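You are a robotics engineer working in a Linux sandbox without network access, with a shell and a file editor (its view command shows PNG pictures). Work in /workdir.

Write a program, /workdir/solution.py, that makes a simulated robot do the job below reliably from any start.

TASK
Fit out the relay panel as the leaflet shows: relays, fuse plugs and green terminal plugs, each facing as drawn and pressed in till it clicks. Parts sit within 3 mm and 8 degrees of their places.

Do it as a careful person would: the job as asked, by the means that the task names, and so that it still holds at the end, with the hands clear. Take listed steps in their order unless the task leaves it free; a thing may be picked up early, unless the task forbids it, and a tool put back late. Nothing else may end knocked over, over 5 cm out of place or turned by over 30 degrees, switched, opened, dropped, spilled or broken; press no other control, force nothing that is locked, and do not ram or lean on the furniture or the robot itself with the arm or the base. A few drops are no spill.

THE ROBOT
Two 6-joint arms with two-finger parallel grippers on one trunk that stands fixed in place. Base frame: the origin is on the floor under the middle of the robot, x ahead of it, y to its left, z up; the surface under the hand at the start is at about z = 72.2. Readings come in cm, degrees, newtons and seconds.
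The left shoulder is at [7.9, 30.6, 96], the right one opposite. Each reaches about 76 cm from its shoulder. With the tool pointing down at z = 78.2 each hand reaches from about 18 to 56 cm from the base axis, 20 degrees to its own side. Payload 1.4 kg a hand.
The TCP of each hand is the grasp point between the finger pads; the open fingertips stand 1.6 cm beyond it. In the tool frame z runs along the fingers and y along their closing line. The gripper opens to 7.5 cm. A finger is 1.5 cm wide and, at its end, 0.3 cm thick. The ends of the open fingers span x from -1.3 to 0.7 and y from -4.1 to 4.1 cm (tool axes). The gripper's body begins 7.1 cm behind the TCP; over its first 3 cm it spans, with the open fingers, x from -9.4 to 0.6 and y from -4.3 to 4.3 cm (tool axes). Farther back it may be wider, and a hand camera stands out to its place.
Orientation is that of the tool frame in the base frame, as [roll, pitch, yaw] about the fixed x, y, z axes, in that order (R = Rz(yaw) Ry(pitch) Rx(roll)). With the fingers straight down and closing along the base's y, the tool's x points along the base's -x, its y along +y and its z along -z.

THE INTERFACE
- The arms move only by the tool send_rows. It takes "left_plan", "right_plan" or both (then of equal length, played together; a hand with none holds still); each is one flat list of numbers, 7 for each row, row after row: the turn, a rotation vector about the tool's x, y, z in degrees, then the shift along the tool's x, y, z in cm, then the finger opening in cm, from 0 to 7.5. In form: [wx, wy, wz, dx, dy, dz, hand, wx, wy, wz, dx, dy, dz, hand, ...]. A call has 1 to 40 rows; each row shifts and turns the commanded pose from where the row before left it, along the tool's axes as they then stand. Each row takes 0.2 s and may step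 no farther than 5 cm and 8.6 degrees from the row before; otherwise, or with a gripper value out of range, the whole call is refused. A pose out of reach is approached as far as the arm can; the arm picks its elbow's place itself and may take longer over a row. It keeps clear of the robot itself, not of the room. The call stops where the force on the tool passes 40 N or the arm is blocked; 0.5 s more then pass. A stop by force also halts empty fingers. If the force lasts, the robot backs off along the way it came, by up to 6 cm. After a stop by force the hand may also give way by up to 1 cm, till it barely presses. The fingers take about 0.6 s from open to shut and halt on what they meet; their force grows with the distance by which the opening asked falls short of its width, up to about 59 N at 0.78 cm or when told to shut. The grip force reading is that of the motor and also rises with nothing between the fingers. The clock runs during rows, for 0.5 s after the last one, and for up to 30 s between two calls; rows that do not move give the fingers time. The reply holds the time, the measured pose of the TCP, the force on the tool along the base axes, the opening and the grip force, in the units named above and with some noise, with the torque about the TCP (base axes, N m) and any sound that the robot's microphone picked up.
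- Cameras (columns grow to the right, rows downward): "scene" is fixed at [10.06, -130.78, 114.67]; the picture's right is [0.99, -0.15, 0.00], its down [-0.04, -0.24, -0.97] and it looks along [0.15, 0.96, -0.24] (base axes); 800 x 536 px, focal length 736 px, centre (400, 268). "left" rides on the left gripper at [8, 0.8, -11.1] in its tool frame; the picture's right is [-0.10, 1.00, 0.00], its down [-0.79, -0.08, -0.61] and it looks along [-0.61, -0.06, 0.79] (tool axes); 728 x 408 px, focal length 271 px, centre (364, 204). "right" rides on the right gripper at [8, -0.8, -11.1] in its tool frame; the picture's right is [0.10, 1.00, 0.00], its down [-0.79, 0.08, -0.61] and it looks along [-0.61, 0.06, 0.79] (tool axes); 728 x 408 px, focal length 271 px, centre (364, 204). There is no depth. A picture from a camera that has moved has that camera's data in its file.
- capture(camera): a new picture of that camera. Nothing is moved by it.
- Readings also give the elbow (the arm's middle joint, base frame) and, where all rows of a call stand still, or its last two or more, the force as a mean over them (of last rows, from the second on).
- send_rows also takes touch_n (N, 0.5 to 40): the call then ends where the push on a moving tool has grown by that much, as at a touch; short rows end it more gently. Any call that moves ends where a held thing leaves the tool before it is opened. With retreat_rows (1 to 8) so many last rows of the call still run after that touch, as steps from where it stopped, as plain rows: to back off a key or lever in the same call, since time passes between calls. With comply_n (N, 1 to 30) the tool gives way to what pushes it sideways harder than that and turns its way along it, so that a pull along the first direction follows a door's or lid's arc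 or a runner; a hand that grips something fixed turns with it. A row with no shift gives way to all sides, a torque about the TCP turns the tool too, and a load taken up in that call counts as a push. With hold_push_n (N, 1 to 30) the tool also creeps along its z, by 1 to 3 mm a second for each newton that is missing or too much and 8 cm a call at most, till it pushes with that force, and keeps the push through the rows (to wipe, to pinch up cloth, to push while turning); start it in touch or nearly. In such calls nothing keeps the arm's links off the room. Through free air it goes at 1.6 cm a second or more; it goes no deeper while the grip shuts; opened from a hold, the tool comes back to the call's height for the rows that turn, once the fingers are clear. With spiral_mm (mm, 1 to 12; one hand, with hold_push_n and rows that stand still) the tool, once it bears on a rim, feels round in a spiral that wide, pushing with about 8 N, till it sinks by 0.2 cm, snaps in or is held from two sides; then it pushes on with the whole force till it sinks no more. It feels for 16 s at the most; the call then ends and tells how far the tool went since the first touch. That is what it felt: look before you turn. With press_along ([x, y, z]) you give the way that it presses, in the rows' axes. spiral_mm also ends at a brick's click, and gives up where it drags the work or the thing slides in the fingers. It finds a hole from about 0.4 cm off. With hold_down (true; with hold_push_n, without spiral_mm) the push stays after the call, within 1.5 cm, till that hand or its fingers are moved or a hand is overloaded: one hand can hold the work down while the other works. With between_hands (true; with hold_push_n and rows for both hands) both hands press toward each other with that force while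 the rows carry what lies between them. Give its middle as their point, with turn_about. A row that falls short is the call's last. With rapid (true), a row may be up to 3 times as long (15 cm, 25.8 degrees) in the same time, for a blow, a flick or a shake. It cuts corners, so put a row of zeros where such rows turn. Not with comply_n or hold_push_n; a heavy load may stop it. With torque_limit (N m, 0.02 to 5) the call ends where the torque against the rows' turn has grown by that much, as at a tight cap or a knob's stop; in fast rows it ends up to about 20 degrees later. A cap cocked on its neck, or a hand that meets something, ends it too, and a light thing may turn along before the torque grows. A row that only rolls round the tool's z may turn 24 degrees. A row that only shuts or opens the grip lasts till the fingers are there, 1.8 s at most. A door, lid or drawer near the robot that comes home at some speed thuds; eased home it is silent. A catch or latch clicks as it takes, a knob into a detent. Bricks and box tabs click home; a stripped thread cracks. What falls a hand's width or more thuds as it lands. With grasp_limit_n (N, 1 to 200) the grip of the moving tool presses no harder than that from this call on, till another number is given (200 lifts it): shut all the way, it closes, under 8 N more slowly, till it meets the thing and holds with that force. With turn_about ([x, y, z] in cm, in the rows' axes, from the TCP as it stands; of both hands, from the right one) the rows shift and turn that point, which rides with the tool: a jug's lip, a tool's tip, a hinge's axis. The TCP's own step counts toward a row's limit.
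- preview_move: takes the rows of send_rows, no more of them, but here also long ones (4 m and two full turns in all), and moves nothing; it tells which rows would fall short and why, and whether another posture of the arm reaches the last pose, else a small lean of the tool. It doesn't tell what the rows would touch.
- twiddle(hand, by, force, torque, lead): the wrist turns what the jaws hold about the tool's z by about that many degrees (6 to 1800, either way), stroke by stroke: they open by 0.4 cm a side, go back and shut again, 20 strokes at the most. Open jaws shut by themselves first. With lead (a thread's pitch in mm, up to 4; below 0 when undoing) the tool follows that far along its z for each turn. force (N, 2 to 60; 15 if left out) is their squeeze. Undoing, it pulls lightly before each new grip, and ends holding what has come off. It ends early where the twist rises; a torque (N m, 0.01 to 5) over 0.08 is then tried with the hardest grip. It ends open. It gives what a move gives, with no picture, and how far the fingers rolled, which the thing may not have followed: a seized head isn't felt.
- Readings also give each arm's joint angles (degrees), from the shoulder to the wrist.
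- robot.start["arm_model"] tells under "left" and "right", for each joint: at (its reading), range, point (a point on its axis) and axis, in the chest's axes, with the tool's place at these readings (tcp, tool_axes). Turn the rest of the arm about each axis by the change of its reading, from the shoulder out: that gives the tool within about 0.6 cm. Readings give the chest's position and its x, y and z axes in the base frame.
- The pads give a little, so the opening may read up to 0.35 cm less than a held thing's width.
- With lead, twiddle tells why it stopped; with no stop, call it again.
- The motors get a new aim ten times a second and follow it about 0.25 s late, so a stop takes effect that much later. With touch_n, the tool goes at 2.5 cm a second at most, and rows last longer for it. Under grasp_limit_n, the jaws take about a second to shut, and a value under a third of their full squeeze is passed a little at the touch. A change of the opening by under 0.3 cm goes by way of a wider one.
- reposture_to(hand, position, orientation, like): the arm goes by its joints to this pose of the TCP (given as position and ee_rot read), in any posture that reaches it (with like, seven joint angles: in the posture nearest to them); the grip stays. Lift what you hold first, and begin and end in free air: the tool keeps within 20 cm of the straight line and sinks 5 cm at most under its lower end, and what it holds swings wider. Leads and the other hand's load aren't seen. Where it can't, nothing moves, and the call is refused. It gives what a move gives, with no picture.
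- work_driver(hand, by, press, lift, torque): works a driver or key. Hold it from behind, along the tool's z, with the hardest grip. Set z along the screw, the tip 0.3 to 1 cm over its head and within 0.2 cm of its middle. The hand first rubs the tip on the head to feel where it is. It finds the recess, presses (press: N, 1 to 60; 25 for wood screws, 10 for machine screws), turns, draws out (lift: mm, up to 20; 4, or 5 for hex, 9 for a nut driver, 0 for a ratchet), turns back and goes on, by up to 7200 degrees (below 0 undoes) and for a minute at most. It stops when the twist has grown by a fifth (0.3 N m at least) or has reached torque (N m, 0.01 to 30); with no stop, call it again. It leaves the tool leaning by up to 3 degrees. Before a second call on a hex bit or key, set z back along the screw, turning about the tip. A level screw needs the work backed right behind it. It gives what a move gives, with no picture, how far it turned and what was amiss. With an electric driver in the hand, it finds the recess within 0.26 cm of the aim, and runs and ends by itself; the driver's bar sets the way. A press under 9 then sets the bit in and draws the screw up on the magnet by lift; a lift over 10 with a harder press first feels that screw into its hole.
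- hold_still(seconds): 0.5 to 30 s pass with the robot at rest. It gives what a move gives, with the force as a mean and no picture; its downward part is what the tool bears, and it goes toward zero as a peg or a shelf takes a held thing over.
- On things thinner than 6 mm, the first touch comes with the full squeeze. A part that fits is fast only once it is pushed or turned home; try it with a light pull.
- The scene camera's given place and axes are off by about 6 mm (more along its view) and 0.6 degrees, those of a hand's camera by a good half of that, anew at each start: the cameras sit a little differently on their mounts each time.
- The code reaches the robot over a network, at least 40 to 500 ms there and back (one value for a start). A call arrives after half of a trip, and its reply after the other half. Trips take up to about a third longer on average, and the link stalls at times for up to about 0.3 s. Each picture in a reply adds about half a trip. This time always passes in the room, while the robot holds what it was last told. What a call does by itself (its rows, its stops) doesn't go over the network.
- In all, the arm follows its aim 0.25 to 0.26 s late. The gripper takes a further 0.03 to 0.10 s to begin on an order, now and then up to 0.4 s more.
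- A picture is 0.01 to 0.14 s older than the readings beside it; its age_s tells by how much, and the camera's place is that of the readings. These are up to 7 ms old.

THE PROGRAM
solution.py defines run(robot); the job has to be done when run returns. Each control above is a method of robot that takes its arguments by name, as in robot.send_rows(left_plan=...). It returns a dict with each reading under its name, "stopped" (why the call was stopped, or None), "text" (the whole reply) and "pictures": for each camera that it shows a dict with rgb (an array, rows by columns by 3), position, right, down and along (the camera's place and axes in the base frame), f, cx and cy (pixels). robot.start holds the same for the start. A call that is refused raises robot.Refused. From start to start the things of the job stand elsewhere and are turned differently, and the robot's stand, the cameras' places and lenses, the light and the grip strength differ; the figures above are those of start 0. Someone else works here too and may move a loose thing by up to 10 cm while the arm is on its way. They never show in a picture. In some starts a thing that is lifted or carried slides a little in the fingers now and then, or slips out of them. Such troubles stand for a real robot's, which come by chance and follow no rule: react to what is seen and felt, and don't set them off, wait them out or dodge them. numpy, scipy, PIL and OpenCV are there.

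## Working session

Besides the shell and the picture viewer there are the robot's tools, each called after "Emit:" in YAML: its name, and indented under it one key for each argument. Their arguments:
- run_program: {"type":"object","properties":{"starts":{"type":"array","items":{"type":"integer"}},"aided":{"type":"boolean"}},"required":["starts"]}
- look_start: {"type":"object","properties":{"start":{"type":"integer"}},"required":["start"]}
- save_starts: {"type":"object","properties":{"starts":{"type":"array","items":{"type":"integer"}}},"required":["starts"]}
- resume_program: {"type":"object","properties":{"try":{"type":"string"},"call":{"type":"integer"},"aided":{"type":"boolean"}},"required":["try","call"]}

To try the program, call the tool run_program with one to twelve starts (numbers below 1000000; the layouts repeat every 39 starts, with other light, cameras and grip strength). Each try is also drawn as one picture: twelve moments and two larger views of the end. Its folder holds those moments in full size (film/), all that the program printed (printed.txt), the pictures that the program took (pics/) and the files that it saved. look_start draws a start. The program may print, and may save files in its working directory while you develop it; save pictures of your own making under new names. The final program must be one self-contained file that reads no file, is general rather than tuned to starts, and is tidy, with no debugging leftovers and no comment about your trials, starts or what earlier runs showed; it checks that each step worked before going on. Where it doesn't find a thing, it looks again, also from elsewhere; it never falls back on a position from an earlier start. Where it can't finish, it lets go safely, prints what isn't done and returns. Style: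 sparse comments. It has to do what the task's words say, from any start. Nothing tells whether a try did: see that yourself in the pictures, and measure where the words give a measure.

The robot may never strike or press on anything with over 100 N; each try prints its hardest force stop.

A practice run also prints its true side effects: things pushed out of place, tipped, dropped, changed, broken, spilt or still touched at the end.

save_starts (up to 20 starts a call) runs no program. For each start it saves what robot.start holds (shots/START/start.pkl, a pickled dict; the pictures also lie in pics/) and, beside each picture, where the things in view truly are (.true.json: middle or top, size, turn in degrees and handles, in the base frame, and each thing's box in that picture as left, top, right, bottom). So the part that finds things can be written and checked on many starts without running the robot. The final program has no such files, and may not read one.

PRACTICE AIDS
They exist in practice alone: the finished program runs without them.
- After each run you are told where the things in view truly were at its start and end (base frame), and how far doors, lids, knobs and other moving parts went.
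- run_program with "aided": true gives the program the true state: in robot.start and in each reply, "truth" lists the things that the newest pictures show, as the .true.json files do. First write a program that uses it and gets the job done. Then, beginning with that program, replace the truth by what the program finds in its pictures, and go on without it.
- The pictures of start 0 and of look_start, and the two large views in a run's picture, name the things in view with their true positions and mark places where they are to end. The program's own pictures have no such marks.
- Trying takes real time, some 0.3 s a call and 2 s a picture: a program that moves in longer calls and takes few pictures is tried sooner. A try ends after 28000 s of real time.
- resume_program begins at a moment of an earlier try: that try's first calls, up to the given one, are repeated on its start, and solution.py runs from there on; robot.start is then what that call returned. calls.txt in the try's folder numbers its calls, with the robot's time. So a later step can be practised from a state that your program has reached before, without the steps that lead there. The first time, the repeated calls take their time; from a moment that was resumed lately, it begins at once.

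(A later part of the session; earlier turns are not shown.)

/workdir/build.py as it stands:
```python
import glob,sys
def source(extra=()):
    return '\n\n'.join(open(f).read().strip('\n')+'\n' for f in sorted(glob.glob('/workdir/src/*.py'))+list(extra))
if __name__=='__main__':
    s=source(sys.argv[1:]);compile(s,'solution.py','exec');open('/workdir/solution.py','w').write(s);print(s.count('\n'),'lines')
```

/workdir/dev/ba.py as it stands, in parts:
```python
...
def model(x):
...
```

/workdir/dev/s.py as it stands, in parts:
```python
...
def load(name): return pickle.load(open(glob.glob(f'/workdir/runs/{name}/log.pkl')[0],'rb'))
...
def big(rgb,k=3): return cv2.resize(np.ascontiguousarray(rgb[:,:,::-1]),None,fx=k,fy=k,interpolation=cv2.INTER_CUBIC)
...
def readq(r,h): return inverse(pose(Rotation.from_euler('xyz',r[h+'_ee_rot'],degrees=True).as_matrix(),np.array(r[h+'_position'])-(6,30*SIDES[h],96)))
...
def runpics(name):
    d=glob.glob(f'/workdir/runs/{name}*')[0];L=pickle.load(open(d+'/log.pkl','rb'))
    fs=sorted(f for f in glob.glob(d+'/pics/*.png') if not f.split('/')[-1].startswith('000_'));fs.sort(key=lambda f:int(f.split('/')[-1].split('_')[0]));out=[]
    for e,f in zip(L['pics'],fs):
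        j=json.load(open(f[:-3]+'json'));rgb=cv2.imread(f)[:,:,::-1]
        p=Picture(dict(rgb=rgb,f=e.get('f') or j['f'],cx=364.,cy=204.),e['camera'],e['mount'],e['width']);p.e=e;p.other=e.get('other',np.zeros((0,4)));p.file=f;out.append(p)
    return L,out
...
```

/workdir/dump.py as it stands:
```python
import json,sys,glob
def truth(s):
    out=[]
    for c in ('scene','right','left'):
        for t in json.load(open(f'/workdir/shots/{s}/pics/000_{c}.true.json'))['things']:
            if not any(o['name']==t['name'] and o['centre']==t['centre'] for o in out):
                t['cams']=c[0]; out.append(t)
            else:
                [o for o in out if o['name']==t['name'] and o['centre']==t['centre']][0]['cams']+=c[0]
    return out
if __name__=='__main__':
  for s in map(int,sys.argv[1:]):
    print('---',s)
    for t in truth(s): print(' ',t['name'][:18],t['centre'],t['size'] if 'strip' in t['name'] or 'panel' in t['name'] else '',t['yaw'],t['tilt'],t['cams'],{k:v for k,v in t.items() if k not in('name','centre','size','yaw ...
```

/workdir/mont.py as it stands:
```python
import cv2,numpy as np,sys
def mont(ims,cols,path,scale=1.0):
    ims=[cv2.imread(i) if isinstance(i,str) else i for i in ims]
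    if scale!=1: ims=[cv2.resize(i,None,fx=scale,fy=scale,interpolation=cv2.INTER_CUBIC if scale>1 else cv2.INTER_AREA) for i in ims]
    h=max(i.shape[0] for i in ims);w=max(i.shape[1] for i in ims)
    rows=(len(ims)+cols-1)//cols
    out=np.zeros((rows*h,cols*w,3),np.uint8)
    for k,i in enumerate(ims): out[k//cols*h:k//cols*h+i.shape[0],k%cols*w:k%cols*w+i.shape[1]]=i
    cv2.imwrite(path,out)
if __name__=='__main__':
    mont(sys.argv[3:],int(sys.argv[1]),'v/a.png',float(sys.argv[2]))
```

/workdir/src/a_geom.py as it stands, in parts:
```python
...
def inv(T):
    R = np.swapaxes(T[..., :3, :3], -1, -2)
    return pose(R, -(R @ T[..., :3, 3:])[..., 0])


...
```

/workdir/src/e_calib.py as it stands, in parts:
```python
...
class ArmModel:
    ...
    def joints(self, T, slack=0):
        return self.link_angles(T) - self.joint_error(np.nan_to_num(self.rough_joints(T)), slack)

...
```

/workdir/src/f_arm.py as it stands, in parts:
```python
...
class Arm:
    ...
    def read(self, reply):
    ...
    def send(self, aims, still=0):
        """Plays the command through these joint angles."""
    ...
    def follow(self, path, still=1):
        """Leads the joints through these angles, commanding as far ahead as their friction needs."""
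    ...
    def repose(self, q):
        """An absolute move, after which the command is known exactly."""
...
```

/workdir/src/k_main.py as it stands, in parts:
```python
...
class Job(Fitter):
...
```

```bash
cd /workdir && cat src/i_plan.py src/j_skills.py
```

```text
# ---------------------------------------------------------------- choosing grasps

PAD = np.array([-0.1, 0, 0.8])
FINGER_END = np.array([[-0.55, 0, 1.6], [0.6, 0, 1.6], [-2, 0, 0]])
TILTS = (0, -12, 12, -22, 22, -31, 31, -38, -44, -50)
# How far down the body the fingers reach to plug a part in, and how far up those that hand it over.
HEAD_FLOOR = {RELAY: 1.1, FUSE: 0.7, **dict.fromkeys(PLUGS.values(), 0.5)}
TAIL_CEILING = {RELAY: 1.9, FUSE: 1.3, **dict.fromkeys(PLUGS.values(), 0.75)}
NEVER = 1000.0


def grasp_pose(closing, up, tilt, over, floor):
    """The tool in a part's frame: pads over a point, finger ends at a level; a negative tilt lowers the camera."""
    approach = turn(closing, tilt) @ -up
    R = np.c_[np.cross(closing, approach), closing, approach]
    p = over - R @ PAD
    return pose(R, p + up * (floor - p @ up - (FINGER_END @ R.T @ up).min()))


def span(kind, G):
    return np.abs(G[:3, 1]) @ np.ptp(kind.bounds, axis=0)


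def tilt_cost(degrees):
    return (degrees / 30) ** 2


def head_grasps(kind, floor, closings=(X, -X, Y, -Y)):
    return [grasp_pose(closing, Z, tilt, kind.centre, floor) for closing in closings for tilt in TILTS]


def tail_top(kind, G):
    """How far toward the head the fingers of a grasp cover a part."""
    points = apply(G, FINGER[FINGER[:, 2] > -1, :3] * (1, 0, 1))
    return points[(np.abs(points[:, :2]) < kind.size[:2] / 2 + 0.6).all(1), 2].max(initial=0)


def tail_grasps(kind, up):
    """Grasps from above, with their costs, that leave the head of a lying part free for the other hand."""
    if up[2] < -0.5:
        return [(grasp_pose(closing, up, 0, kind.centre, -TAIL_CEILING[kind]), 0) for closing in (X, -X, Y, -Y)]
    floor = max(0.28 - np.abs(up) @ kind.size / 2, -0.8)
    grasps = [(grasp_pose(np.cross(Z, up), up, tilt, kind.centre, floor), 2 * tilt_cost(tilt)) for tilt in (0, -12, 12, -22)]
    return [(shifted(G, Z * (TAIL_CEILING[kind] - tail_top(kind, G))), cost) for G, cost in grasps]


def carry_grasps(guess):
    """Any grasp from above that will move a part, with its cost; skew ones turn it as they shut."""
    kind, up = guess.kind, guess.T[2, :3]
    levels = kind.corners[0] @ up
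    floors = [max(levels.min() + 0.28, levels.max() - 2.4), levels.mean() - 0.1]
    grasps = []
    for axis, sign in product(np.eye(3), (1, -1)):
        slope = abs(axis @ up)
        if slope < 0.55:
            over = kind.bounds.mean(0) if axis[2] else kind.centre
            for skew, tilt, (rank, floor) in product((0, 18, -18, 34, -34), TILTS, enumerate(floors)):
                closing = turn(up, skew) @ unit(axis - up * (axis @ up)) * sign
                cost = tilt_cost(tilt) + abs(skew) / 6 + 2 * axis[2] + 1.5 * rank + 8 * slope
                grasps.append((grasp_pose(closing, up, tilt, over, floor), cost))
    return grasps


def rest_of(T):
    return int((RESTS[:, 2] @ T[2, :3]).argmax())


def strain(arm, *poses):
    """The cost of being near a joint limit or at full stretch at any of these tool poses."""
    q = arm.model.rough_joints(np.array(poses))
    room = np.minimum(leeway(q), 4.5 * spare_reach(arm.model.link_angles(np.array(poses)))).min(0)
    return np.where(room > 2.5, 3 * np.maximum(1 - room / 22, 0) ** 2, NEVER)


class Planner:
    """Finds the cheapest way for a part to one of some seats: straight, by the other hand, or by the table."""

    def __init__(self, bench, kind, seats, part=None):
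        self.bench, self.kind, self.part = bench, kind, part
        self.obstacles = bench.obstacles(without=part)
        self.goals = [(seat, seat.T @ flip) for seat in seats if seat.kind is kind for flip in symmetries(kind)]
        self.finishes, self.stages = {}, {}

    def crowding(self, arm, T, G, rise, spare=(2.2, 1.5, 1.0, 0.6)):
        """The cost of what is near the hand as it comes down to a pose, and the best opening for it."""
        best = NEVER, 0
        for extra in spare:
            opening = span(self.kind, G) + extra
            gap = min(clearance(arm, shifted(T, Z * h), opening, self.obstacles) for h in (0, rise / 2, rise))
            if gap > -0.12:
                best = min(best, (12 * max(0.18 - gap, 0) + 2.5 * max(1.5 - extra, 0), opening))
            if gap > 0.18 or gap < -1:
                break
        return best

    def finish(self, arm, G):
        """Plugging in with this grasp: cost, seat, and the part's pose in the panel's frame."""
        key = arm.name, G.round(3).tobytes()
        if key not in self.finishes:
            options = [(NEVER, None, None)]
            tilt = np.degrees(np.arccos(np.clip(-G[2, 2], -1, 1)))
            if tilt < 58 and apply(G, FINGER_END)[:, 2].min() > 0.1:
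                for seat, goal in self.goals:
                    T = self.bench.calibration.panel @ goal @ G
                    cost = strain(arm, shifted(T, -0.7 * Z), shifted(T, 3 * Z)) + 1.5 * tilt_cost(tilt)
                    if cost < NEVER:
                        options.append((cost + self.crowding(arm, T, G, 3, (1.5, 1.0, 0.6))[0], seat, goal))
            self.finishes[key] = min(options, key=lambda option: option[0])
        return self.finishes[key]

    def takeover(self, giver, G, like=None):
        """The cheapest grasp with which the other hand can take the part from this one and plug it in."""
        kind, taker = self.kind, self.bench.other(giver)
        theirs = moved(G, hand_balls(giver, span(kind, G) + 1))
        options = []
        for closing in (X, -X, Y, -Y):
            crossed = abs(closing @ G[:3, 1]) < 0.5
            floor = tail_top(kind, G) - (np.clip(span(kind, G) - 1.85, -0.12, 0.6) if crossed else -0.25)
            floor = max(floor, HEAD_FLOOR[kind])
            if kind.size[2] - floor > 0.55 and abs(G[2, 1]) < 0.5:
                options += [(self.finish(taker, H)[0] + (2 if crossed else 3), H) for H in head_grasps(kind, floor, [closing])]
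        for cost, H in sorted(options, key=lambda option: option[0]):
            if cost < NEVER and (like is None or angle_between(H, like) < 15):
                ours = moved(H, hand_balls(taker, span(kind, H) + 1.6))
                if min(gap_between(a[a[:, 3] > 0.15], b) for a, b in ((ours, theirs), (theirs, ours))) > 0.3:
                    return cost, H
        return NEVER, None

    def meeting(self, giver, G, H):
        """A pose of the part in the air where both hands can hold it, low over bare mat if possible."""
        taker, random = self.bench.other(giver), self.bench.random
        places = random.uniform((24, -18, TABLE + 8), (48, 18, TABLE + 22), (60000, 3))
        P = pose(Rotation.from_quat(random.normal(size=(len(places), 4))).as_matrix(), places)
        P = P[strain(giver, P @ G) < 1.2]
        back = pose(p=-4 * Z)
        cost = strain(giver, P @ G, P @ G @ back) + strain(taker, P @ H, P @ H @ back)
        P, cost = P[cost < 3], cost[cost < 3]
        under = balls_at(P[:, :2, 3], TABLE + 0.5)
        cost += 0.1 * (P[:, 2, 3] - TABLE) - 0.25 * self.obstacles.distances(under)[1:].min(0).clip(0, 6)
        cost += 0.3 * np.maximum(29 - P[:, 0, 3], 0) + 1.5 * (P @ H @ taker.mount)[:, 2, 2]
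        for T in P[np.argsort(cost)][:150]:
            hands = (giver, T @ G), (taker, T @ H)
            if all(clearance(arm, S @ step, 4.5, self.obstacles) > 2.2 for arm, S in hands for step in (np.eye(4), back)):
                bodies = [np.vstack([link_balls(arm, S), moved(S, hand_balls(arm, 4.5))]) for arm, S in hands]
                if min(gap_between(a[:len(LINK_BALLS)], b) for a, b in (bodies, bodies[::-1])) > 4:
                    return T
        raise Trouble("no room to change hands")

    def routes(self, rest):
        """Arms, grasps and costs that bring a part from this way of resting to its seat without putting it down."""
        routes = []
        for arm in self.bench.arms:
            if rest == 0:
                routes += [(arm, G, self.finish(arm, G)[0]) for G in head_grasps(self.kind, HEAD_FLOOR[self.kind])]
            else:
                routes += [(arm, G, cost + self.takeover(arm, G)[0]) for G, cost in tail_grasps(self.kind, RESTS[rest, 2])]
        return [route for route in routes if route[2] < NEVER]

    def stage(self, rest):
        """Poses on free mat, what it costs to go on from each, and by which route."""
        if rest not in self.stages:
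            spots, room = self.bench.free_spots(self.part)
            yaws = np.arange(0, 360, 15)
            places = np.repeat(spots, len(yaws), 0)
            P = resting(self.kind, np.tile(turn(Z, yaws) @ RESTS[rest], (len(spots), 1, 1)), places)
            routes = self.routes(rest)
            costs = np.array([cost + strain(arm, P @ G) for arm, G, cost in routes] + [14 + 0.3 * length(places[:, :2] - (30, 0))])
            cramped = np.repeat(0.5 * np.maximum(6.5 - room, 0), len(yaws))
            self.stages[rest] = P, costs.min(0) + cramped, [(routes + [None])[k] for k in costs.argmin(0)]
        return self.stages[rest]

    def put_down(self, arm, G, T):
        """The cheapest pose on the table for a part that is now at T, held with this grasp."""
        P, onward, routes = self.stage(rest_of(T))
        costs = onward + strain(arm, P @ G) + 0.02 * length(P[:, :3, 3] - T[:3, 3])
        for k in np.argsort(costs + self.bench.random.uniform(0, 0.4, len(costs)))[:200:4]:
            steps = [(arm, G)] + ([routes[k][:2]] if routes[k] else [])
            if costs[k] < NEVER and all(self.lift_needed(a, P[k] @ S, S) < 0.8 for a, S in steps):
                return costs[k] + 3, shifted(P[k], Z * self.lift_needed(arm, P[k] @ G, G))
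        return NEVER, None

    def lift_needed(self, arm, T, G):
        opening = span(self.kind, G) + 2
        lift = max(0.1 - clearance(arm, T, opening, self.obstacles), 0)
        return lift if lift == 0 or clearance(arm, shifted(T, Z * lift), opening, self.obstacles) > 0.05 else NEVER

    def pick(self, guess, shake=0.0):
        """The cheapest way to pick the part up: cost, arm, grasp and opening."""
        best = NEVER, None, None, 0
        rest, arms = rest_of(guess.T), self.bench.arms
        direct = self.routes(rest) if RESTS[rest, 2] @ guess.T[2, :3] > 0.9 else []
        carrying = [(arm, G, cost) for G, cost in carry_grasps(guess) for arm in arms]
        for options in (direct, carrying):
            least = 0 if options is direct else 3 + min([route[2] for route in direct], default=0)
            if least >= best[0]:
                break
            costs = [cost + strain(arm, guess.T @ G, shifted(guess.T @ G, 3.5 * Z)) + shake * self.bench.random.random()
                     for arm, G, cost in options]
            for k in np.argsort(costs):
                arm, G, _ = options[k]
                if costs[k] + least >= best[0]:
                    break
                cost, opening = self.crowding(arm, guess.T @ G, G, 3.5)
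                cost += costs[k]
                if options is carrying and cost + least < best[0]:
                    least = 3 + self.stage(rest)[1].min(initial=NEVER)
                    cost += self.put_down(arm, G, guess.T)[0]
                if cost < best[0]:
                    best = cost, arm, G, opening
        return best
# ---------------------------------------------------------------- handling the parts

PAD_GIVE = 0.1
# Where the foot is aimed in turn, from the middle of its socket, and how hard it is then pressed.
TOUCHES = [(0, 0, 18), (0, 0, 22), (0.2, 0, 20), (-0.2, 0, 20), (0, 0.2, 20), (0, -0.2, 20), (0, 0, 28)]


class Held(Guess):
    """A part in the hand; its pose is given in the tool's frame."""

    def __init__(self, kind, T, colour):
        axis = np.abs(T[1, :3]).argmax()
        normal, middle = T[:3, axis] * np.sign(T[1, axis]), kind.bounds.mean(0)
        R = rot(unit(np.cross(normal, Y)) * np.arccos(min(normal[1], 1))) @ T[:3, :3]
        super().__init__(kind, pose(R, apply(T, middle) * (1, 0, 1) - R @ middle))
        self.colour = colour

    @property
    def width(self):
        return span(self.kind, inv(self.T)) - PAD_GIVE


class Fitter(Bench):
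    def clear_for(self, arm):
        self.park(self.other(arm))
        return arm

    def close_look(self, arm, place, earlier=()):
        """A picture of a place from nearby, and from another side than earlier ones."""
        def preference(q, sight):
            cost = 0.5 * length(q - arm.q) + 6 * np.abs(sight[:, 2] + 0.88)
            return cost + sum(2 * unit(sight[:, :2]) @ unit((place - p.camera[:3, 3])[:2]) for p in earlier)

        self.travel(arm, self.viewpoint(arm, place, 19, preference))
        return self.look(arm)

    def examine(self, part, kinds):
        """Finds out how a loose part lies; gives the ranked guesses."""
        arm = self.clear_for(self.arms[int(part.place[1] < 0)])
        picture = self.close_look(arm, part.place)
        part.guess = None
        self.note_parts(picture)
        if part not in self.loose:
            raise Trouble("the part is no longer there")
        guesses = identify(picture, part.colour, kinds, part.place, self.on_strip(part.place))
        show(picture, 'examine', part.colour, guesses)
        pictures = [picture]
        while guesses[1].cost - guesses[0].cost < 0.6 and len(pictures) < 3:
            pictures.append(self.close_look(arm, guesses[0].centre, pictures))
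            guesses = self.review(part, guesses, pictures[-1])
        part.guess, part.place = guesses[0], guesses[0].centre
        self.note_parts(pictures[-1], part)
        return guesses

    def on_strip(self, place):
        return bool(self.strips) and Obstacles(self.strips).distances(np.r_[place[:2], TABLE + 0.7][None]).min() < -0.3

    def review(self, part, guesses, picture):
        place = guesses[0].centre
        guesses = match_outlines(picture, part.colour, guesses[:14], place, 1.2)
        guesses = rank_guesses(guesses, [picture], part.colour, place, ON_TABLE)
        show(picture, 'review', part.colour, guesses, guesses[0].centre - place)
        return guesses

    def reach_round(self, arm, T, rise, spare):
        """Brings the open fingers round a part, from where they stand clear of it."""
        above, back = shifted(T, rise), 1.2 * unit(rise)
        arm.go(above)
        trim = arm.settle(above, PAD, back, (0.5, max(spare - 0.3, 0.15), 0.5))
        arm.go(shifted(T, trim))
        arm.settle(T, PAD, back, (0.14, 0.25, 0.16), trim)
        say('reached', twist_between(T, arm.tool)[3:], trim)

    def pick(self, part, seats):
        checkpoint(self, 'pick', part, seats)
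        part.tries += 1
        guesses = self.examine(part, {seat.kind: None for seat in seats})
        cost, arm, G, opening = Planner(self, part.guess.kind, seats, part).pick(part.guess, 2 * (part.tries - 1))
        if arm is None:
            raise Trouble("no way to grasp it")
        say('pick', arm.name, cost, G[:3, 1], G[:3, 2], opening)
        self.clear_for(arm)
        T = part.guess.T @ G
        rise = apply(part.guess.T, grid(*part.guess.kind.bounds.T))[:, 2].max() + 0.5 - apply(T, FINGER_END)[:, 2].min()
        arm.grip = opening
        self.travel(arm, shifted(T, Z * (rise + 0.9)))
        picture = self.look(arm)
        guess = self.review(part, guesses, picture)[0]
        if not guess.same_as(part.guess) or snugness(guess.kind, guess.T, picture, part.colour) < 0.3:
            part.guess = None
            self.note_parts(picture)
            raise Trouble("it does not lie as it seemed to")
        flip = min(symmetries(guess.kind), key=lambda S: angle_between(guess.T @ S, part.guess.T))
        self.reach_round(arm, guess.T @ flip @ G, Z * rise, (opening - span(guess.kind, G)) / 2)
        in_hand = inv(arm.tool) @ guess.T
        arm.set_grip(0, 4)
        held = min((Held(seat.kind, in_hand, part.colour) for seat in seats),
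                   key=lambda held: abs(held.width - arm.opening) + 0.01 * (held.kind is not guess.kind))
        say('shut', arm.opening, held.width, held.kind.name)
        if abs(held.width - arm.opening) > 0.22:
            arm.set_grip(opening, 3)
            arm.go(shifted(arm.tool, Z * (rise + 1)))
            raise Trouble("the grasp missed")
        arm.held = held
        self.loose.remove(part)
        self.cleared.append(part.place)
        arm.go(shifted(arm.tool, 3.5 * Z))
        self.see_held(arm, self.look(arm), fresh=True)

    def see_held(self, arm, picture, fresh=False):
        """Finds how the part sits in the fingers; it may have slid since the last picture."""
        held, view = arm.held, picture.copy()
        view.camera = arm.mount
        view.mask_hand(arm.mount, fingers=False)
        T = fit_in_hand(held, view, held.colour, fresh)
        show(picture, 'held', held.colour, [Guess(held.kind, arm.tool @ T)], round(snugness(held.kind, T, view, held.colour), 2), np.degrees(rotvec(T @ inv(held.T))), apply(T, held.kind.centre) - held.centre, arm.opening)
        held.T = T

    def hand_over(self, giver, H, planner):
        checkpoint(self, 'hand over', giver)
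        taker, held = self.other(giver), giver.held
        kind, G = held.kind, inv(held.T)
        P = planner.meeting(giver, G, H)
        say('meet', P[:3, 3], H[:3, 1], H[:3, 2], tail_top(kind, G))
        self.travel(giver, P @ G)
        self.see_held(giver, self.look(giver))
        H = planner.takeover(giver, inv(held.T), like=H)[1]
        if H is None:
            raise Trouble("the part has slid")
        taker.grip = span(kind, H) + 1.6
        self.travel(taker, giver.tool @ held.T @ shifted(H, 7 * Z))
        shift, rise = np.zeros(3), kind.size[2] + 0.4 - apply(H, FINGER_END)[:, 2].min()
        try:
            for extra in (2.5, 0.4):
                taker.go(shifted(giver.tool @ held.T, shift) @ shifted(H, (rise + extra) * Z))
                shift = self.see_offered(giver, shift, self.look(taker))
            shift = self.see_taker(giver, shift)
            offered = shifted(giver.tool @ held.T, shift)
            self.reach_round(taker, offered @ H, rise * offered[:3, 2], 0.8)
            taken = Held(kind, inv(taker.tool) @ shifted(giver.tool @ held.T, shift), held.colour)
            taker.set_grip(0, 4)
            say('taken', taker.opening, taken.width, self.snap(giver).width)
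            if abs(taken.width - taker.opening) > 0.3:
                raise Trouble("the other hand missed the part")
        except Trouble:
            taker.set_grip(span(kind, H) + 1.6, 3)
            taker.go(shifted(taker.tool, 5 * P[:3, 2]))
            raise
        giver.held, taker.held = None, taken
        giver.set_grip(span(kind, G) + 1.4, 3)
        giver.go(shifted(giver.tool @ pose(p=-4 * Z), -1.5 * P[:3, 2]))
        self.park(giver)
        self.see_held(taker, self.look(taker), fresh=True)

    def see_offered(self, giver, shift, picture):
        """How far the part in one hand is, for the other hand's camera, from where its own arm has it."""
        held = giver.held
        guess = Guess(held.kind, shifted(giver.tool @ held.T, shift))
        guess = match_outlines(picture, held.colour, [guess], guess.centre, 1.0, facing=True)[0]
        for _ in range(2):
            view, tool = picture.copy(), guess.T @ inv(held.T)
            eye = apply(inv(tool), view.camera[:3, 3])
            for rim in finger_rims(giver.opening):
                if eye[1] / rim[4, 1] > 1:
                    view.hide(apply(tool, np.vstack([rim, rim[-1] * (1, 0, 1) + rim[4] * Y])))
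            guess = rank_guesses([guess], [view], held.colour, guess.centre, stiffness(1, 0.3), (8, 5, 3, 2.5, 2, 1.5))[0]
        show(picture, 'offered', held.colour, [guess], guess.centre - apply(giver.tool, held.centre), angle_between(guess.T, giver.tool @ held.T))
        return guess.centre - apply(giver.tool, held.centre)

    def see_taker(self, giver, shift):
        """Corrects that shift along the taking hand's line of sight, by where the giving hand sees its finger."""
        taker, picture = self.other(giver), self.look(giver)
        tool, centre = shifted(taker.tool, -shift), apply(giver.tool, giver.held.centre)
        sight = unit(centre - apply(tool, taker.mount[:3, 3]))
        steps = grid(np.linspace(-1.5, 1.5, 61), np.linspace(-0.4, 0.4, 17))
        scores = finger_agreement(picture, tool, taker.opening, steps @ (sight, unit(np.cross(sight, centre - picture.camera[:3, 3]))))
        best = (scores - 0.05 * length(steps)).argmax()
        say('taker seen', steps[best], scores[best])
        return shift - sight * steps[best, 0] * (scores[best] > 0.4)

    def put_down(self, arm, P):
        say('put down', P[:3, 3])
        held = arm.held
        self.travel(arm, shifted(P @ inv(held.T), 2 * Z))
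        self.see_held(arm, self.look(arm))
        arm.go(shifted(P @ inv(held.T), 0.8 * Z))
        arm.go(shifted(P @ inv(held.T), -0.25 * Z), 0.3)
        part = Loose(held.colour, apply(P, held.kind.centre))
        part.votes, part.guess = 4, Guess(held.kind, P)
        self.loose.insert(0, part)
        self.let_go(arm, 2)

    def let_go(self, arm, wider):
        arm.held = None
        arm.send([arm.q])
        arm.set_grip(arm.opening + wider, 3)
        arm.go(shifted(arm.tool, 3.5 * Z))

    def sight_seat(self, arm, goal):
        """The pose that the held part is to have, as this arm has it."""
        picture = self.look(arm, search=True)
        self.see_held(arm, picture)
        P = (self.calibration.panel if picture.panel is None else picture.panel) @ goal
        say('sight', twist_between(P, arm.tool @ arm.held.T) * ([57.3] * 3 + [1] * 3), picture.panel is not None and twist_between(self.calibration.panel @ goal, P)[3:])
        if length(twist_between(P, arm.tool @ arm.held.T)[3:5]) > 2 or angle_between(P, arm.tool @ arm.held.T) > 12:
            raise Trouble("the part is not over its seat")
        return P

    def touch_down(self, arm, T, foot, trim):
        """Sets the foot down lightly till it lands close enough; gives the aim's correction."""
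        sink = arm.model.joints(shifted(T, -0.45 * Z)) - arm.model.joints(T)
        for k in range(8):
            arm.approach(shifted(T, trim), foot, 1.5 * Z, [sink])
            miss = apply(arm.tool, foot) - apply(T, foot)
            say('touch', miss, arm.heard)
            trim = trim - beyond_scatter(miss * (1, 1, 0)) - Z * max(miss[2] + 0.1, 0)
            if arm.clicked or length(miss[:2]) < 0.11 + 0.015 * k and miss[2] < 0.05:
                break
        return trim

    def press(self, arm, foot, most):
        rest = arm.aim
        for forces in ((3, 6, 9, 12, 14), np.linspace(15, most, 4)):
            if not arm.clicked:
                arm.send([rest + arm.lean(-force * Z, foot) for force in forces], 1)
                say('press', forces[-1], arm.force, arm.heard, apply(arm.tool, foot))
        arm.send([(arm.aim + arm.q) / 2, arm.q], 1)

    def plug_in(self, arm, seat, goal):
        held = arm.held
        self.travel(arm, self.calibration.panel @ shifted(goal, (FOOT + 1.6) * Z) @ inv(held.T))
        checkpoint(self, 'plug in ' + seat.name, arm, seat, goal)
        trim, arm.heard = np.zeros(3), ""
        for x, y, force in TOUCHES:
            P = self.sight_seat(arm, goal)
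            foot = apply(held.T, -FOOT * Z)
            fast = (inv(P) @ arm.tool @ held.T)[2, 3] < 0.2
            if not fast:
                trim = self.touch_down(arm, P @ pose(p=(x, y, FOOT)) @ inv(held.T), foot, trim)
            self.press(arm, foot, force)
            if fast or arm.clicked:
                seat.filled = True
                say('seated', seat.name, self.sight_seat(arm, goal)[2, 3])
                self.let_go(arm, 1.1)
                return
            arm.go(shifted(arm.tool, 1.7 * Z))
        raise Trouble("it does not click in")
```

```bash
cd /workdir && cat src/k_main.py dev/hook.py dev/s.py
```

```text
# ---------------------------------------------------------------- the job

class Job(Fitter):
    @property
    def holder(self):
        return next((arm for arm in self.arms if arm.held), None)

    def carry_on(self, arm, seats, give_up=False):
        """Takes the held part one stage further."""
        held = self.clear_for(arm).held
        planner = Planner(self, held.kind, [seat for seat in seats if seat.colour == held.colour])
        G = inv(held.T)
        finish, seat, goal = planner.finish(arm, G)
        takeover, H = planner.takeover(arm, G)
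        put_down, P = planner.put_down(arm, G, arm.tool @ held.T)
        say('next', finish, takeover, put_down)
        if P is not None and (give_up or put_down + 1 < min(finish, takeover)):
            self.put_down(arm, P)
        elif finish < min(takeover + 1, NEVER):
            self.plug_in(arm, seat, goal)
        elif H is not None:
            self.hand_over(arm, H, planner)
        else:
            raise Trouble("no way on with this grasp")

    def fetch(self, seats):
        colours = {seat.colour for seat in seats}
        parts = [part for part in self.loose if part.colour in colours and part.tries < 4]
        if not parts:
            for arm in self.arms:
                self.park(arm)
            self.survey()
            return
        part = min(parts, key=lambda part: part.tries + 1.5 * (part.votes < 3))
        self.pick(part, [seat for seat in seats if seat.colour == part.colour])

    def do_step(self, step):
        setbacks = 0
        for _ in range(12 + 8 * len(step)):
            seats = [seat for seat in step if not seat.filled]
            if not seats:
                return
            try:
                if self.holder:
                    self.carry_on(self.holder, seats, give_up=setbacks > 1)
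                else:
                    self.fetch(seats)
                setbacks = 0
            except Trouble as trouble:
                print("Trying again:", trouble)
                say('TROUBLE', trouble)
                setbacks += 1

    def report(self):
        missing = [f"{seat.name} ({seat.colour} {seat.kind.name})" for seat in self.seats if not seat.filled]
        print("Not fitted: " + ", ".join(missing) if missing else "All parts have clicked in.")


def run(robot):
    job = Job(robot)
    for arm in job.arms:
        arm.repose(arm.model.joints(arm.rest))
    for step in job.steps:
        job.do_step(step)
    for arm in job.arms:
        job.park(arm)
    job.report()
import pickle as _pk, time as _tm, os as _os
np.set_printoptions(precision=2,suppress=True,linewidth=190)
LOG=[];CALLS=[];_snap=Bench.snap;_T0=_tm.process_time();_N=[0]
def _s(self,arm):
    p=_snap(self,arm);p.e=dict(h=arm.name,f=p.f,q=p.q,slack=p.slack,panel=None,camera=p.camera,mount=arm.mount,width=p.width,other=p.other,filled=[s.name for s in self.seats if s.filled],held=[(a.name,a.held.kind.name,a.held.T.copy(),a.tool,a.held.colour) for a in self.arms if a.held]);LOG.append(p.e)
    return p
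def note(p,**k):p.e.update(k)
Bench.snap=_s
def say(*a): print(f'[{len(LOG)-1} c{_N[0]} {_tm.process_time()-_T0:.0f}]',*a,file=open('say.txt','a') if _os.path.basename(_os.getcwd())!='tmp' else None)
class Tap:
    def __init__(s,r):s._r=r;s.start=r.start;s.Refused=r.Refused
    def __getattr__(s,n):
        def f(**k):
            _N[0]+=1;r=getattr(s._r,n)(**k)
            CALLS.append(dict(n=_N[0],call=n,pic=len(LOG),args={a:v for a,v in k.items() if not a.endswith('plan')},hands=[a[:-5] for a in k if a.endswith('plan')],aim={a.name:a.aim.copy() for a in s.bench.arms},r={a:v for a,v in r.items() if a!='pictures'}));return r
        return f
_init=Bench.__init__
def _i(self,robot):
    t=Tap(robot);_init(self,t);t.bench=self;globals()['BENCH']=self
Bench.__init__=_i
def _ids():return {**{k.name:k for k in [RELAY,FUSE,*PLUGS.values()]},**{n:c for n,c in globals().items() if isinstance(c,type) and c.__module__==__name__}}
def _enc(o,memo,ids):
    if id(o) in ids:return ('@id',ids[id(o)])
    if isinstance(o,Tap):return ('@robot',)
    if isinstance(o,Picture):return None
    if type(o).__module__==__name__:
        if id(o) in memo:return ('@ref',id(o))
        memo.add(id(o));return ('@obj',type(o).__name__,id(o),{k:_enc(v,memo,ids) for k,v in vars(o).items()})
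    if isinstance(o,(list,tuple)):return type(o)(_enc(v,memo,ids) for v in o)
    if isinstance(o,dict):return {k:_enc(v,memo,ids) for k,v in o.items() if k!='pictures'}
    return o
def _dec(o,memo,tap):
    if isinstance(o,tuple) and o and isinstance(o[0],str) and o[0][:1]=='@':
        if o[0]=='@id':return _ids()[o[1]]
        if o[0]=='@robot':return tap
        if o[0]=='@ref':return memo[o[1]]
        x=memo[o[2]]=object.__new__(_ids()[o[1]]);vars(x).update(_dec(o[3],memo,tap));return x
    if isinstance(o,(list,tuple)):return type(o)(_dec(v,memo,tap) for v in o)
    if isinstance(o,dict):return {k:_dec(v,memo,tap) for k,v in o.items()}
    return o
def checkpoint(b,tag,*more):
    say('checkpoint',tag,_N[0]);_pk.dump(_enc((b,*more),set(),{id(v):k for k,v in _ids().items()}),open(f'ck{_N[0]}.pkl','wb'))
def restore(robot,path):
    t=Tap(robot);x=_dec(_pk.load(open(path,'rb')),{},t);t.bench=globals()['BENCH']=x[0];return x
def save(b,**k):
    _pk.dump(dict(pics=LOG,calls=CALLS,
      views=b.calibration.views,places=b.calibration.places,mounts=[a.mount for a in b.arms],errors=[a.model.errors for a in b.arms],bare=b.bare,sheet=b.sheet,strips=b.strips,**k),open('log.pkl','wb'))
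def show(p,tag,colour,g,*more):
    note(p,fit=(g[0].kind.name,g[0].T),tag=tag,colour=colour)
    say(tag,colour,[(x.kind.name[:5],rest_of(x.T),round(float(x.cost),2)) for x in g[:3]] if len(g)>1 else '','snug %.2f'%snugness(g[0].kind,g[0].T,p,colour) if tag!='held' else '',*more)
_run=run
def run(robot):
    try:_run(robot)
    finally:save(BENCH);say('end; MB',__import__('resource').getrusage(0).ru_maxrss//1024)
import sys,glob,pickle,time,json
sys.path[:0]=['/workdir']
for _f in sorted(glob.glob('/workdir/src/*.py')): exec(compile(open(_f).read(),_f,'exec'))
from mont import mont
from dump import truth
np.set_printoptions(precision=3,suppress=True,linewidth=170)
def load(name): return pickle.load(open(glob.glob(f'/workdir/runs/{name}/log.pkl')[0],'rb'))
def pics(L,tag=None): return [e for e in L if e['kind']=='pic' and (tag is None or e['tag'] in tag)]
def start(s): return pickle.load(open(f'/workdir/shots/{s}/start.pkl','rb'))
def big(rgb,k=3): return cv2.resize(np.ascontiguousarray(rgb[:,:,::-1]),None,fx=k,fy=k,interpolation=cv2.INTER_CUBIC)
def dots(im,uv,k=3,c=(0,255,255),r=1.2):
    for p in uv: cv2.circle(im,tuple(np.round((p*k-.5)*16).astype(int).tolist()),int(r*16),c,-1,16,4)
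def readq(r,h): return inverse(pose(Rotation.from_euler('xyz',r[h+'_ee_rot'],degrees=True).as_matrix(),np.array(r[h+'_position'])-(6,30*SIDES[h],96)))
def crop(p,kind,T,k=3,half=42,text=''):
    c=np.round(p.project(apply(T,kind.centre)));im=big(cv2.getRectSubPix(p.raw,(2*half,2*half),tuple(map(float,c-.5))),k)
    pts,*_=visible_edges(kind,p,inv(T)@p.camera,False);dots(im,p.project(apply(T,pts))-c+half,k,(255,255,255),.5)
    for i,t in enumerate(text.split('\n')):cv2.putText(im,t,(2,12+13*i),0,.42,(255,255,255),1,16)
    return im
def tcol(t): return 'green' if 'terminal' in t['name'] else t['name'].split()[0]
KN={k.name:k for k in [RELAY,FUSE,*PLUGS.values()]}
def runpics(name):
    d=glob.glob(f'/workdir/runs/{name}*')[0];L=pickle.load(open(d+'/log.pkl','rb'))
    fs=sorted(f for f in glob.glob(d+'/pics/*.png') if not f.split('/')[-1].startswith('000_'));fs.sort(key=lambda f:int(f.split('/')[-1].split('_')[0]));out=[]
    for e,f in zip(L['pics'],fs):
        j=json.load(open(f[:-3]+'json'));rgb=cv2.imread(f)[:,:,::-1]
        p=Picture(dict(rgb=rgb,f=e.get('f') or j['f'],cx=364.,cy=204.),e['camera'],e['mount'],e['width']);p.e=e;p.other=e.get('other',np.zeros((0,4)));p.file=f;out.append(p)
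    return L,out
def ck(path):
    exec(open('/workdir/dev/hook.py').read().replace('def say','def _say'),globals()) if 'restore' not in globals() else None
    class R:start=None;Refused=Exception
    return restore(R,glob.glob('/workdir/runs/'+path)[0])
def say(*a):print(*a)
def note(*a,**k):pass
def show(*a):pass
```

```bash
cd /workdir && export OPENBLAS_NUM_THREADS=1 && ls shots | tr '\n' ' ' && cat > /tmp/a.py <<'E'
exec(open('/workdir/dev/s.py').read())
L,P=runpics('019_start204')
print(L['sheet'][:3,3],np.degrees(np.arctan2(L['sheet'][1,0],L['sheet'][0,0])),L['places'])
for t in truth(9):
    if 'leaflet' in t['name'] or 'panel' in t['name'] or 'stand' in t['name']: print(t)
for i in (13,14,15,33):
    if i<len(P): print(i,P[i].e['h'],np.degrees(P[i].e['q']),P[i].camera[:3,3],(P[i].camera@inv(P[i].e['mount']))[:3,3],P[i].file)
cv2.imwrite('v/a.png',np.vstack([np.hstack([big(P[i].raw,1) for i in (13,14)]),np.hstack([big(P[i].raw,1) for i in (15,33)])]))
E
python3 /tmp/a.py
```

```text
0 1 10 11 12 13 14 15 16 17 18 19 2 20 21 22 23 24 25 26 27 28 29 3 30 31 32 33 34 35 36 37 38 4 5 6 7 8 9 [63.803 -5.377 72.2  ] -99.91153494234752 [[ 49.067   2.904 -88.684]]
{'name': 'relay panel', 'centre': [49.5, 2.0, 74.2], 'size': [25.0, 17.0, 4.0], 'yaw': -90.0, 'tilt': 0, 'foot_top_z': [72.2, 76.2], 'box': [333, 167, 497, 300], 'cams': 'srl'}
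{'name': 'leaflet', 'centre': [74.3, -7.8, 85.5], 'size': [42.0, 19.3, 26.5], 'yaw': -103.0, 'tilt': 0, 'foot_top_z': [72.2, 98.7], 'box': [394, 0, 686, 216], 'cams': 'srl'}
13 left [-42.647  14.677  25.295  18.758   7.817 108.377] [ 45.027  13.369 101.601] [42.786  7.193 89.318] /workdir/runs/019_start204/pics/036_left.png
14 left [-16.214  66.164 -58.252  70.023 -25.812 -24.036] [44.259 14.109 97.261] [52.435  9.265 87.077] /workdir/runs/019_start204/pics/039_left.png
15 left [-19.162  23.653  25.044  10.408 -17.399 -94.067] [37.869  6.333 97.614] [44.754  8.714 85.74 ] /workdir/runs/019_start204/pics/041_left.png
33 left [-17.023  68.839 -58.273  69.052 -21.882 -57.612] [46.707  7.555 97.245] [53.06   7.394 84.85 ] /workdir/runs/019_start204/pics/088_left.png
```

View /workdir/v/a.png

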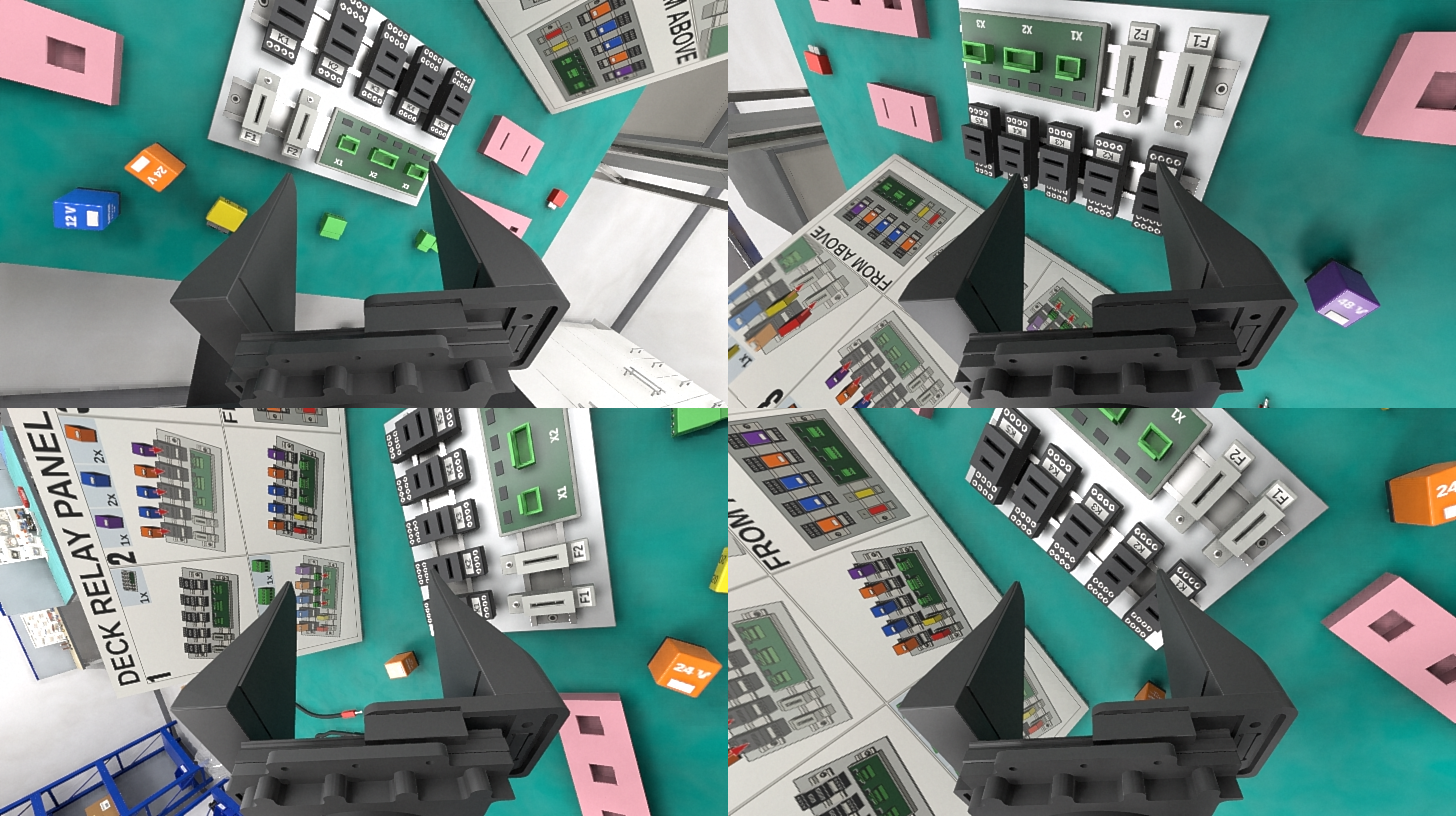

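```bash
cd /workdir && ls runs/019_start204/film | tr '\n' ' '; sed -n 36,42p runs/019_start204/calls.txt | cut -c1-150; cat > /tmp/a.py <<'E'
exec(open('/workdir/dev/s.py').read())
L=load('019_start204')
for c in L['calls']:
    if c['call']=='send_rows' and c['hands']==['left'] and c['pic'] in (13,14,15,16,33,34):
        r=c['r'];print(c['n'],c['pic'],r['clock'],np.degrees(c['aim']['left']).round(1),np.degrees(readq(r,'left')).round(1),r['left_force'],r['left_moment'],r['stopped'],r.get('heard'))
E
python3 /tmp/a.py
```

```text
00_0s.png 01_16s.png 02_22s.png 03_34s.png 04_52s.png 05_59s.png 06_71s.png 07_80s.png 08_91s.png 09_108s.png 10_115s.png 11_126s.png 36 58.8 s capture
37 61.5 s send_rows
38 61.6 s capture
39 66.2 s send_rows
40 67.0 s reposture_to
41 68.7 s send_rows
42 68.8 s capture
29 13 46.7 [-42.6  13.3  26.2  17.6   7.3 108.7] [-42.6  14.7  25.3  18.8   7.8 108.4] [2.8, -4.7, -0.2] [0.05, 0.06, 0.05] None None
31 14 52.4 [-15.9  68.  -60.1  79.2 -27.  -24.7] [-16.2  66.2 -58.3  70.  -25.8 -24. ] [-15.1, 2.4, -3.6] [-0.18, -0.88, -0.01] None None
33 15 56.5 [-19.4  22.2  26.3   9.2 -16.6 -94.7] [-19.2  23.7  25.   10.4 -17.4 -94.1] [6.5, -1.9, -1.1] [0.01, 0.09, -0.11] None None
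35 16 58.7 [-16.9  30.3  23.    6.3 -21.9 -91.2] [-17.   29.4  22.2   7.2 -20.8 -91.8] [0.7, -0.8, 2.7] [0.07, 0.08, 0.07] None None
71 33 120.0 [-17.   70.  -60.2  79.3 -23.  -58.2] [-17.   68.8 -58.3  69.1 -21.9 -57.6] [-15.2, 3.6, -3.7] [-0.15, -1.02, -0.05] None None
73 34 124.6 [22.9  0.7 14.5 70.4  2.1 11.7] [23.   1.6 13.7 71.3  1.4 11.4] [4.6, 1.5, 1.8] [-0.07, 0.03, -0.01] None None
```

View /workdir/runs/019_start204/film.png

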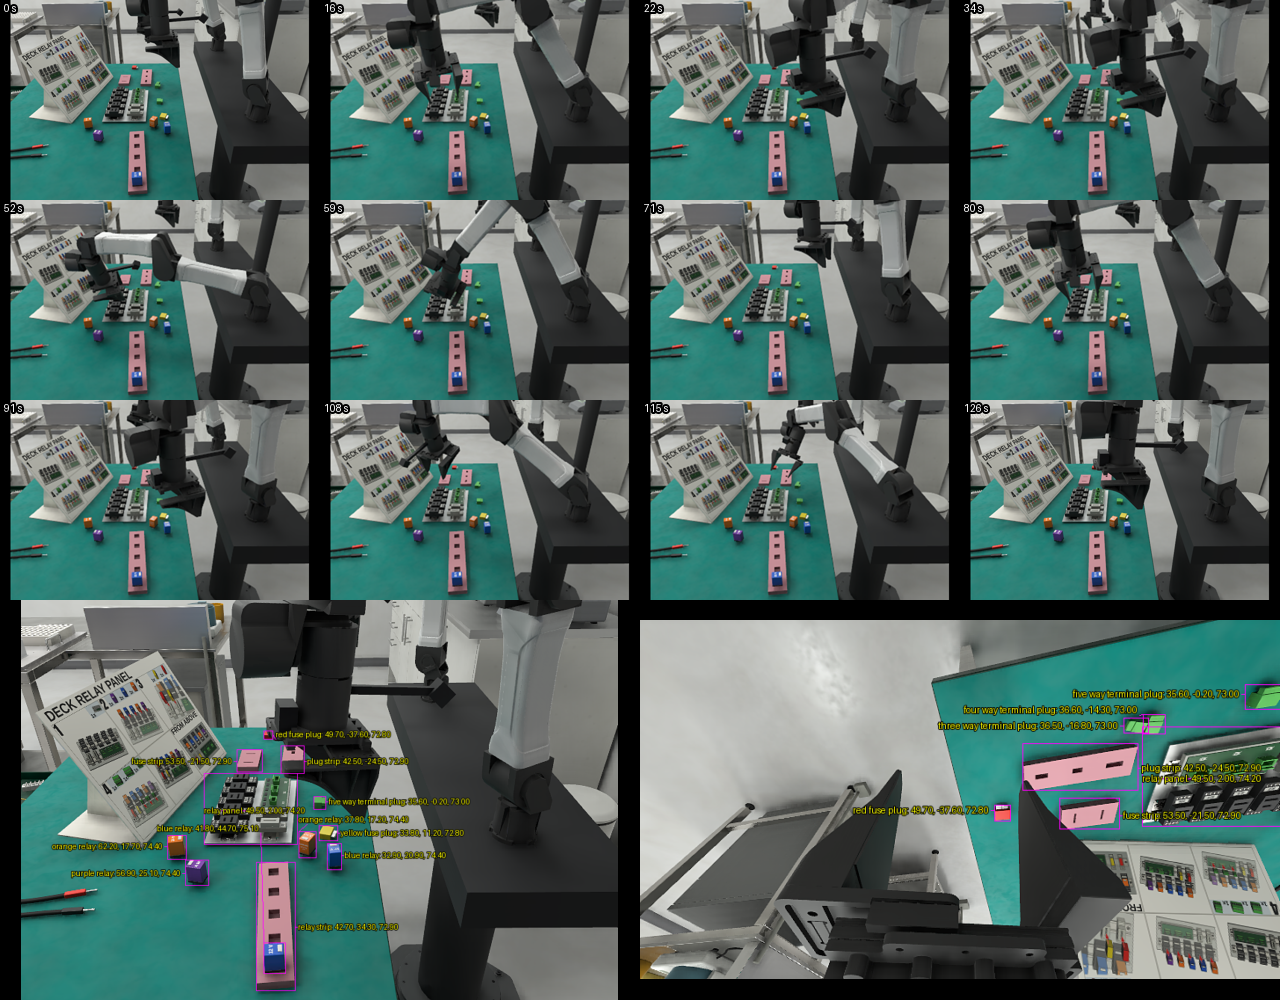

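```bash
cd /workdir && cat > dev/exp.py <<'E'
def run(robot):
    job=Job(robot)
    for arm in job.arms: arm.repose(arm.model.joints(arm.rest))
    for arm in job.arms:
        s=arm.side
        for q in ([30,30,0,40,0,0],[30,66,-58,79,-26,-24],[10,66,-58,79,-26,-24],[-16,66,-58,79,-26,-24],[-16,40,-20,60,-26,-24],[-42,14,25,18,8,108],[-16,66.7,-59,78.5,-26,-24],[-16,66.7,-59,60,-26,-24],[-16,66.7,-59,80,-26,-24],[20,10,10,70,0,0]):
            q=np.radians(q)*(s,1,1,1,s,s)
            try: arm.follow([q],2)
            except Trouble as t: print(t)
            a=np.degrees(arm.q-arm.aim).round(1);f=arm.force
            arm.send([arm.aim]*5)
            print(arm.name,np.degrees(q).round(),a,np.degrees(arm.q-arm.aim)[3].round(1),f,CALLS[-2]['r']['text'][:0])
E
python3 build.py dev/hook.py dev/exp.py; cat > /tmp/a.py <<'E'
exec(open('/workdir/dev/s.py').read())
L=load('019_start204')
for c in L['calls']:
    if c['n'] in (30,31,32): print(c['n'],c['call'],{k:v for k,v in c['r'].items() if not k.startswith(('left_','right_','chest','text'))})
E
python3 /tmp/a.py
```

```text
2071 lines
30 capture {'stopped': None, 'taken': ''}
31 send_rows {'stopped': None, 'clock': 52.4, "left joints allow a turn about the tool's z of": [140.0, -90.0]}
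32 capture {'stopped': None, 'taken': ''}
```

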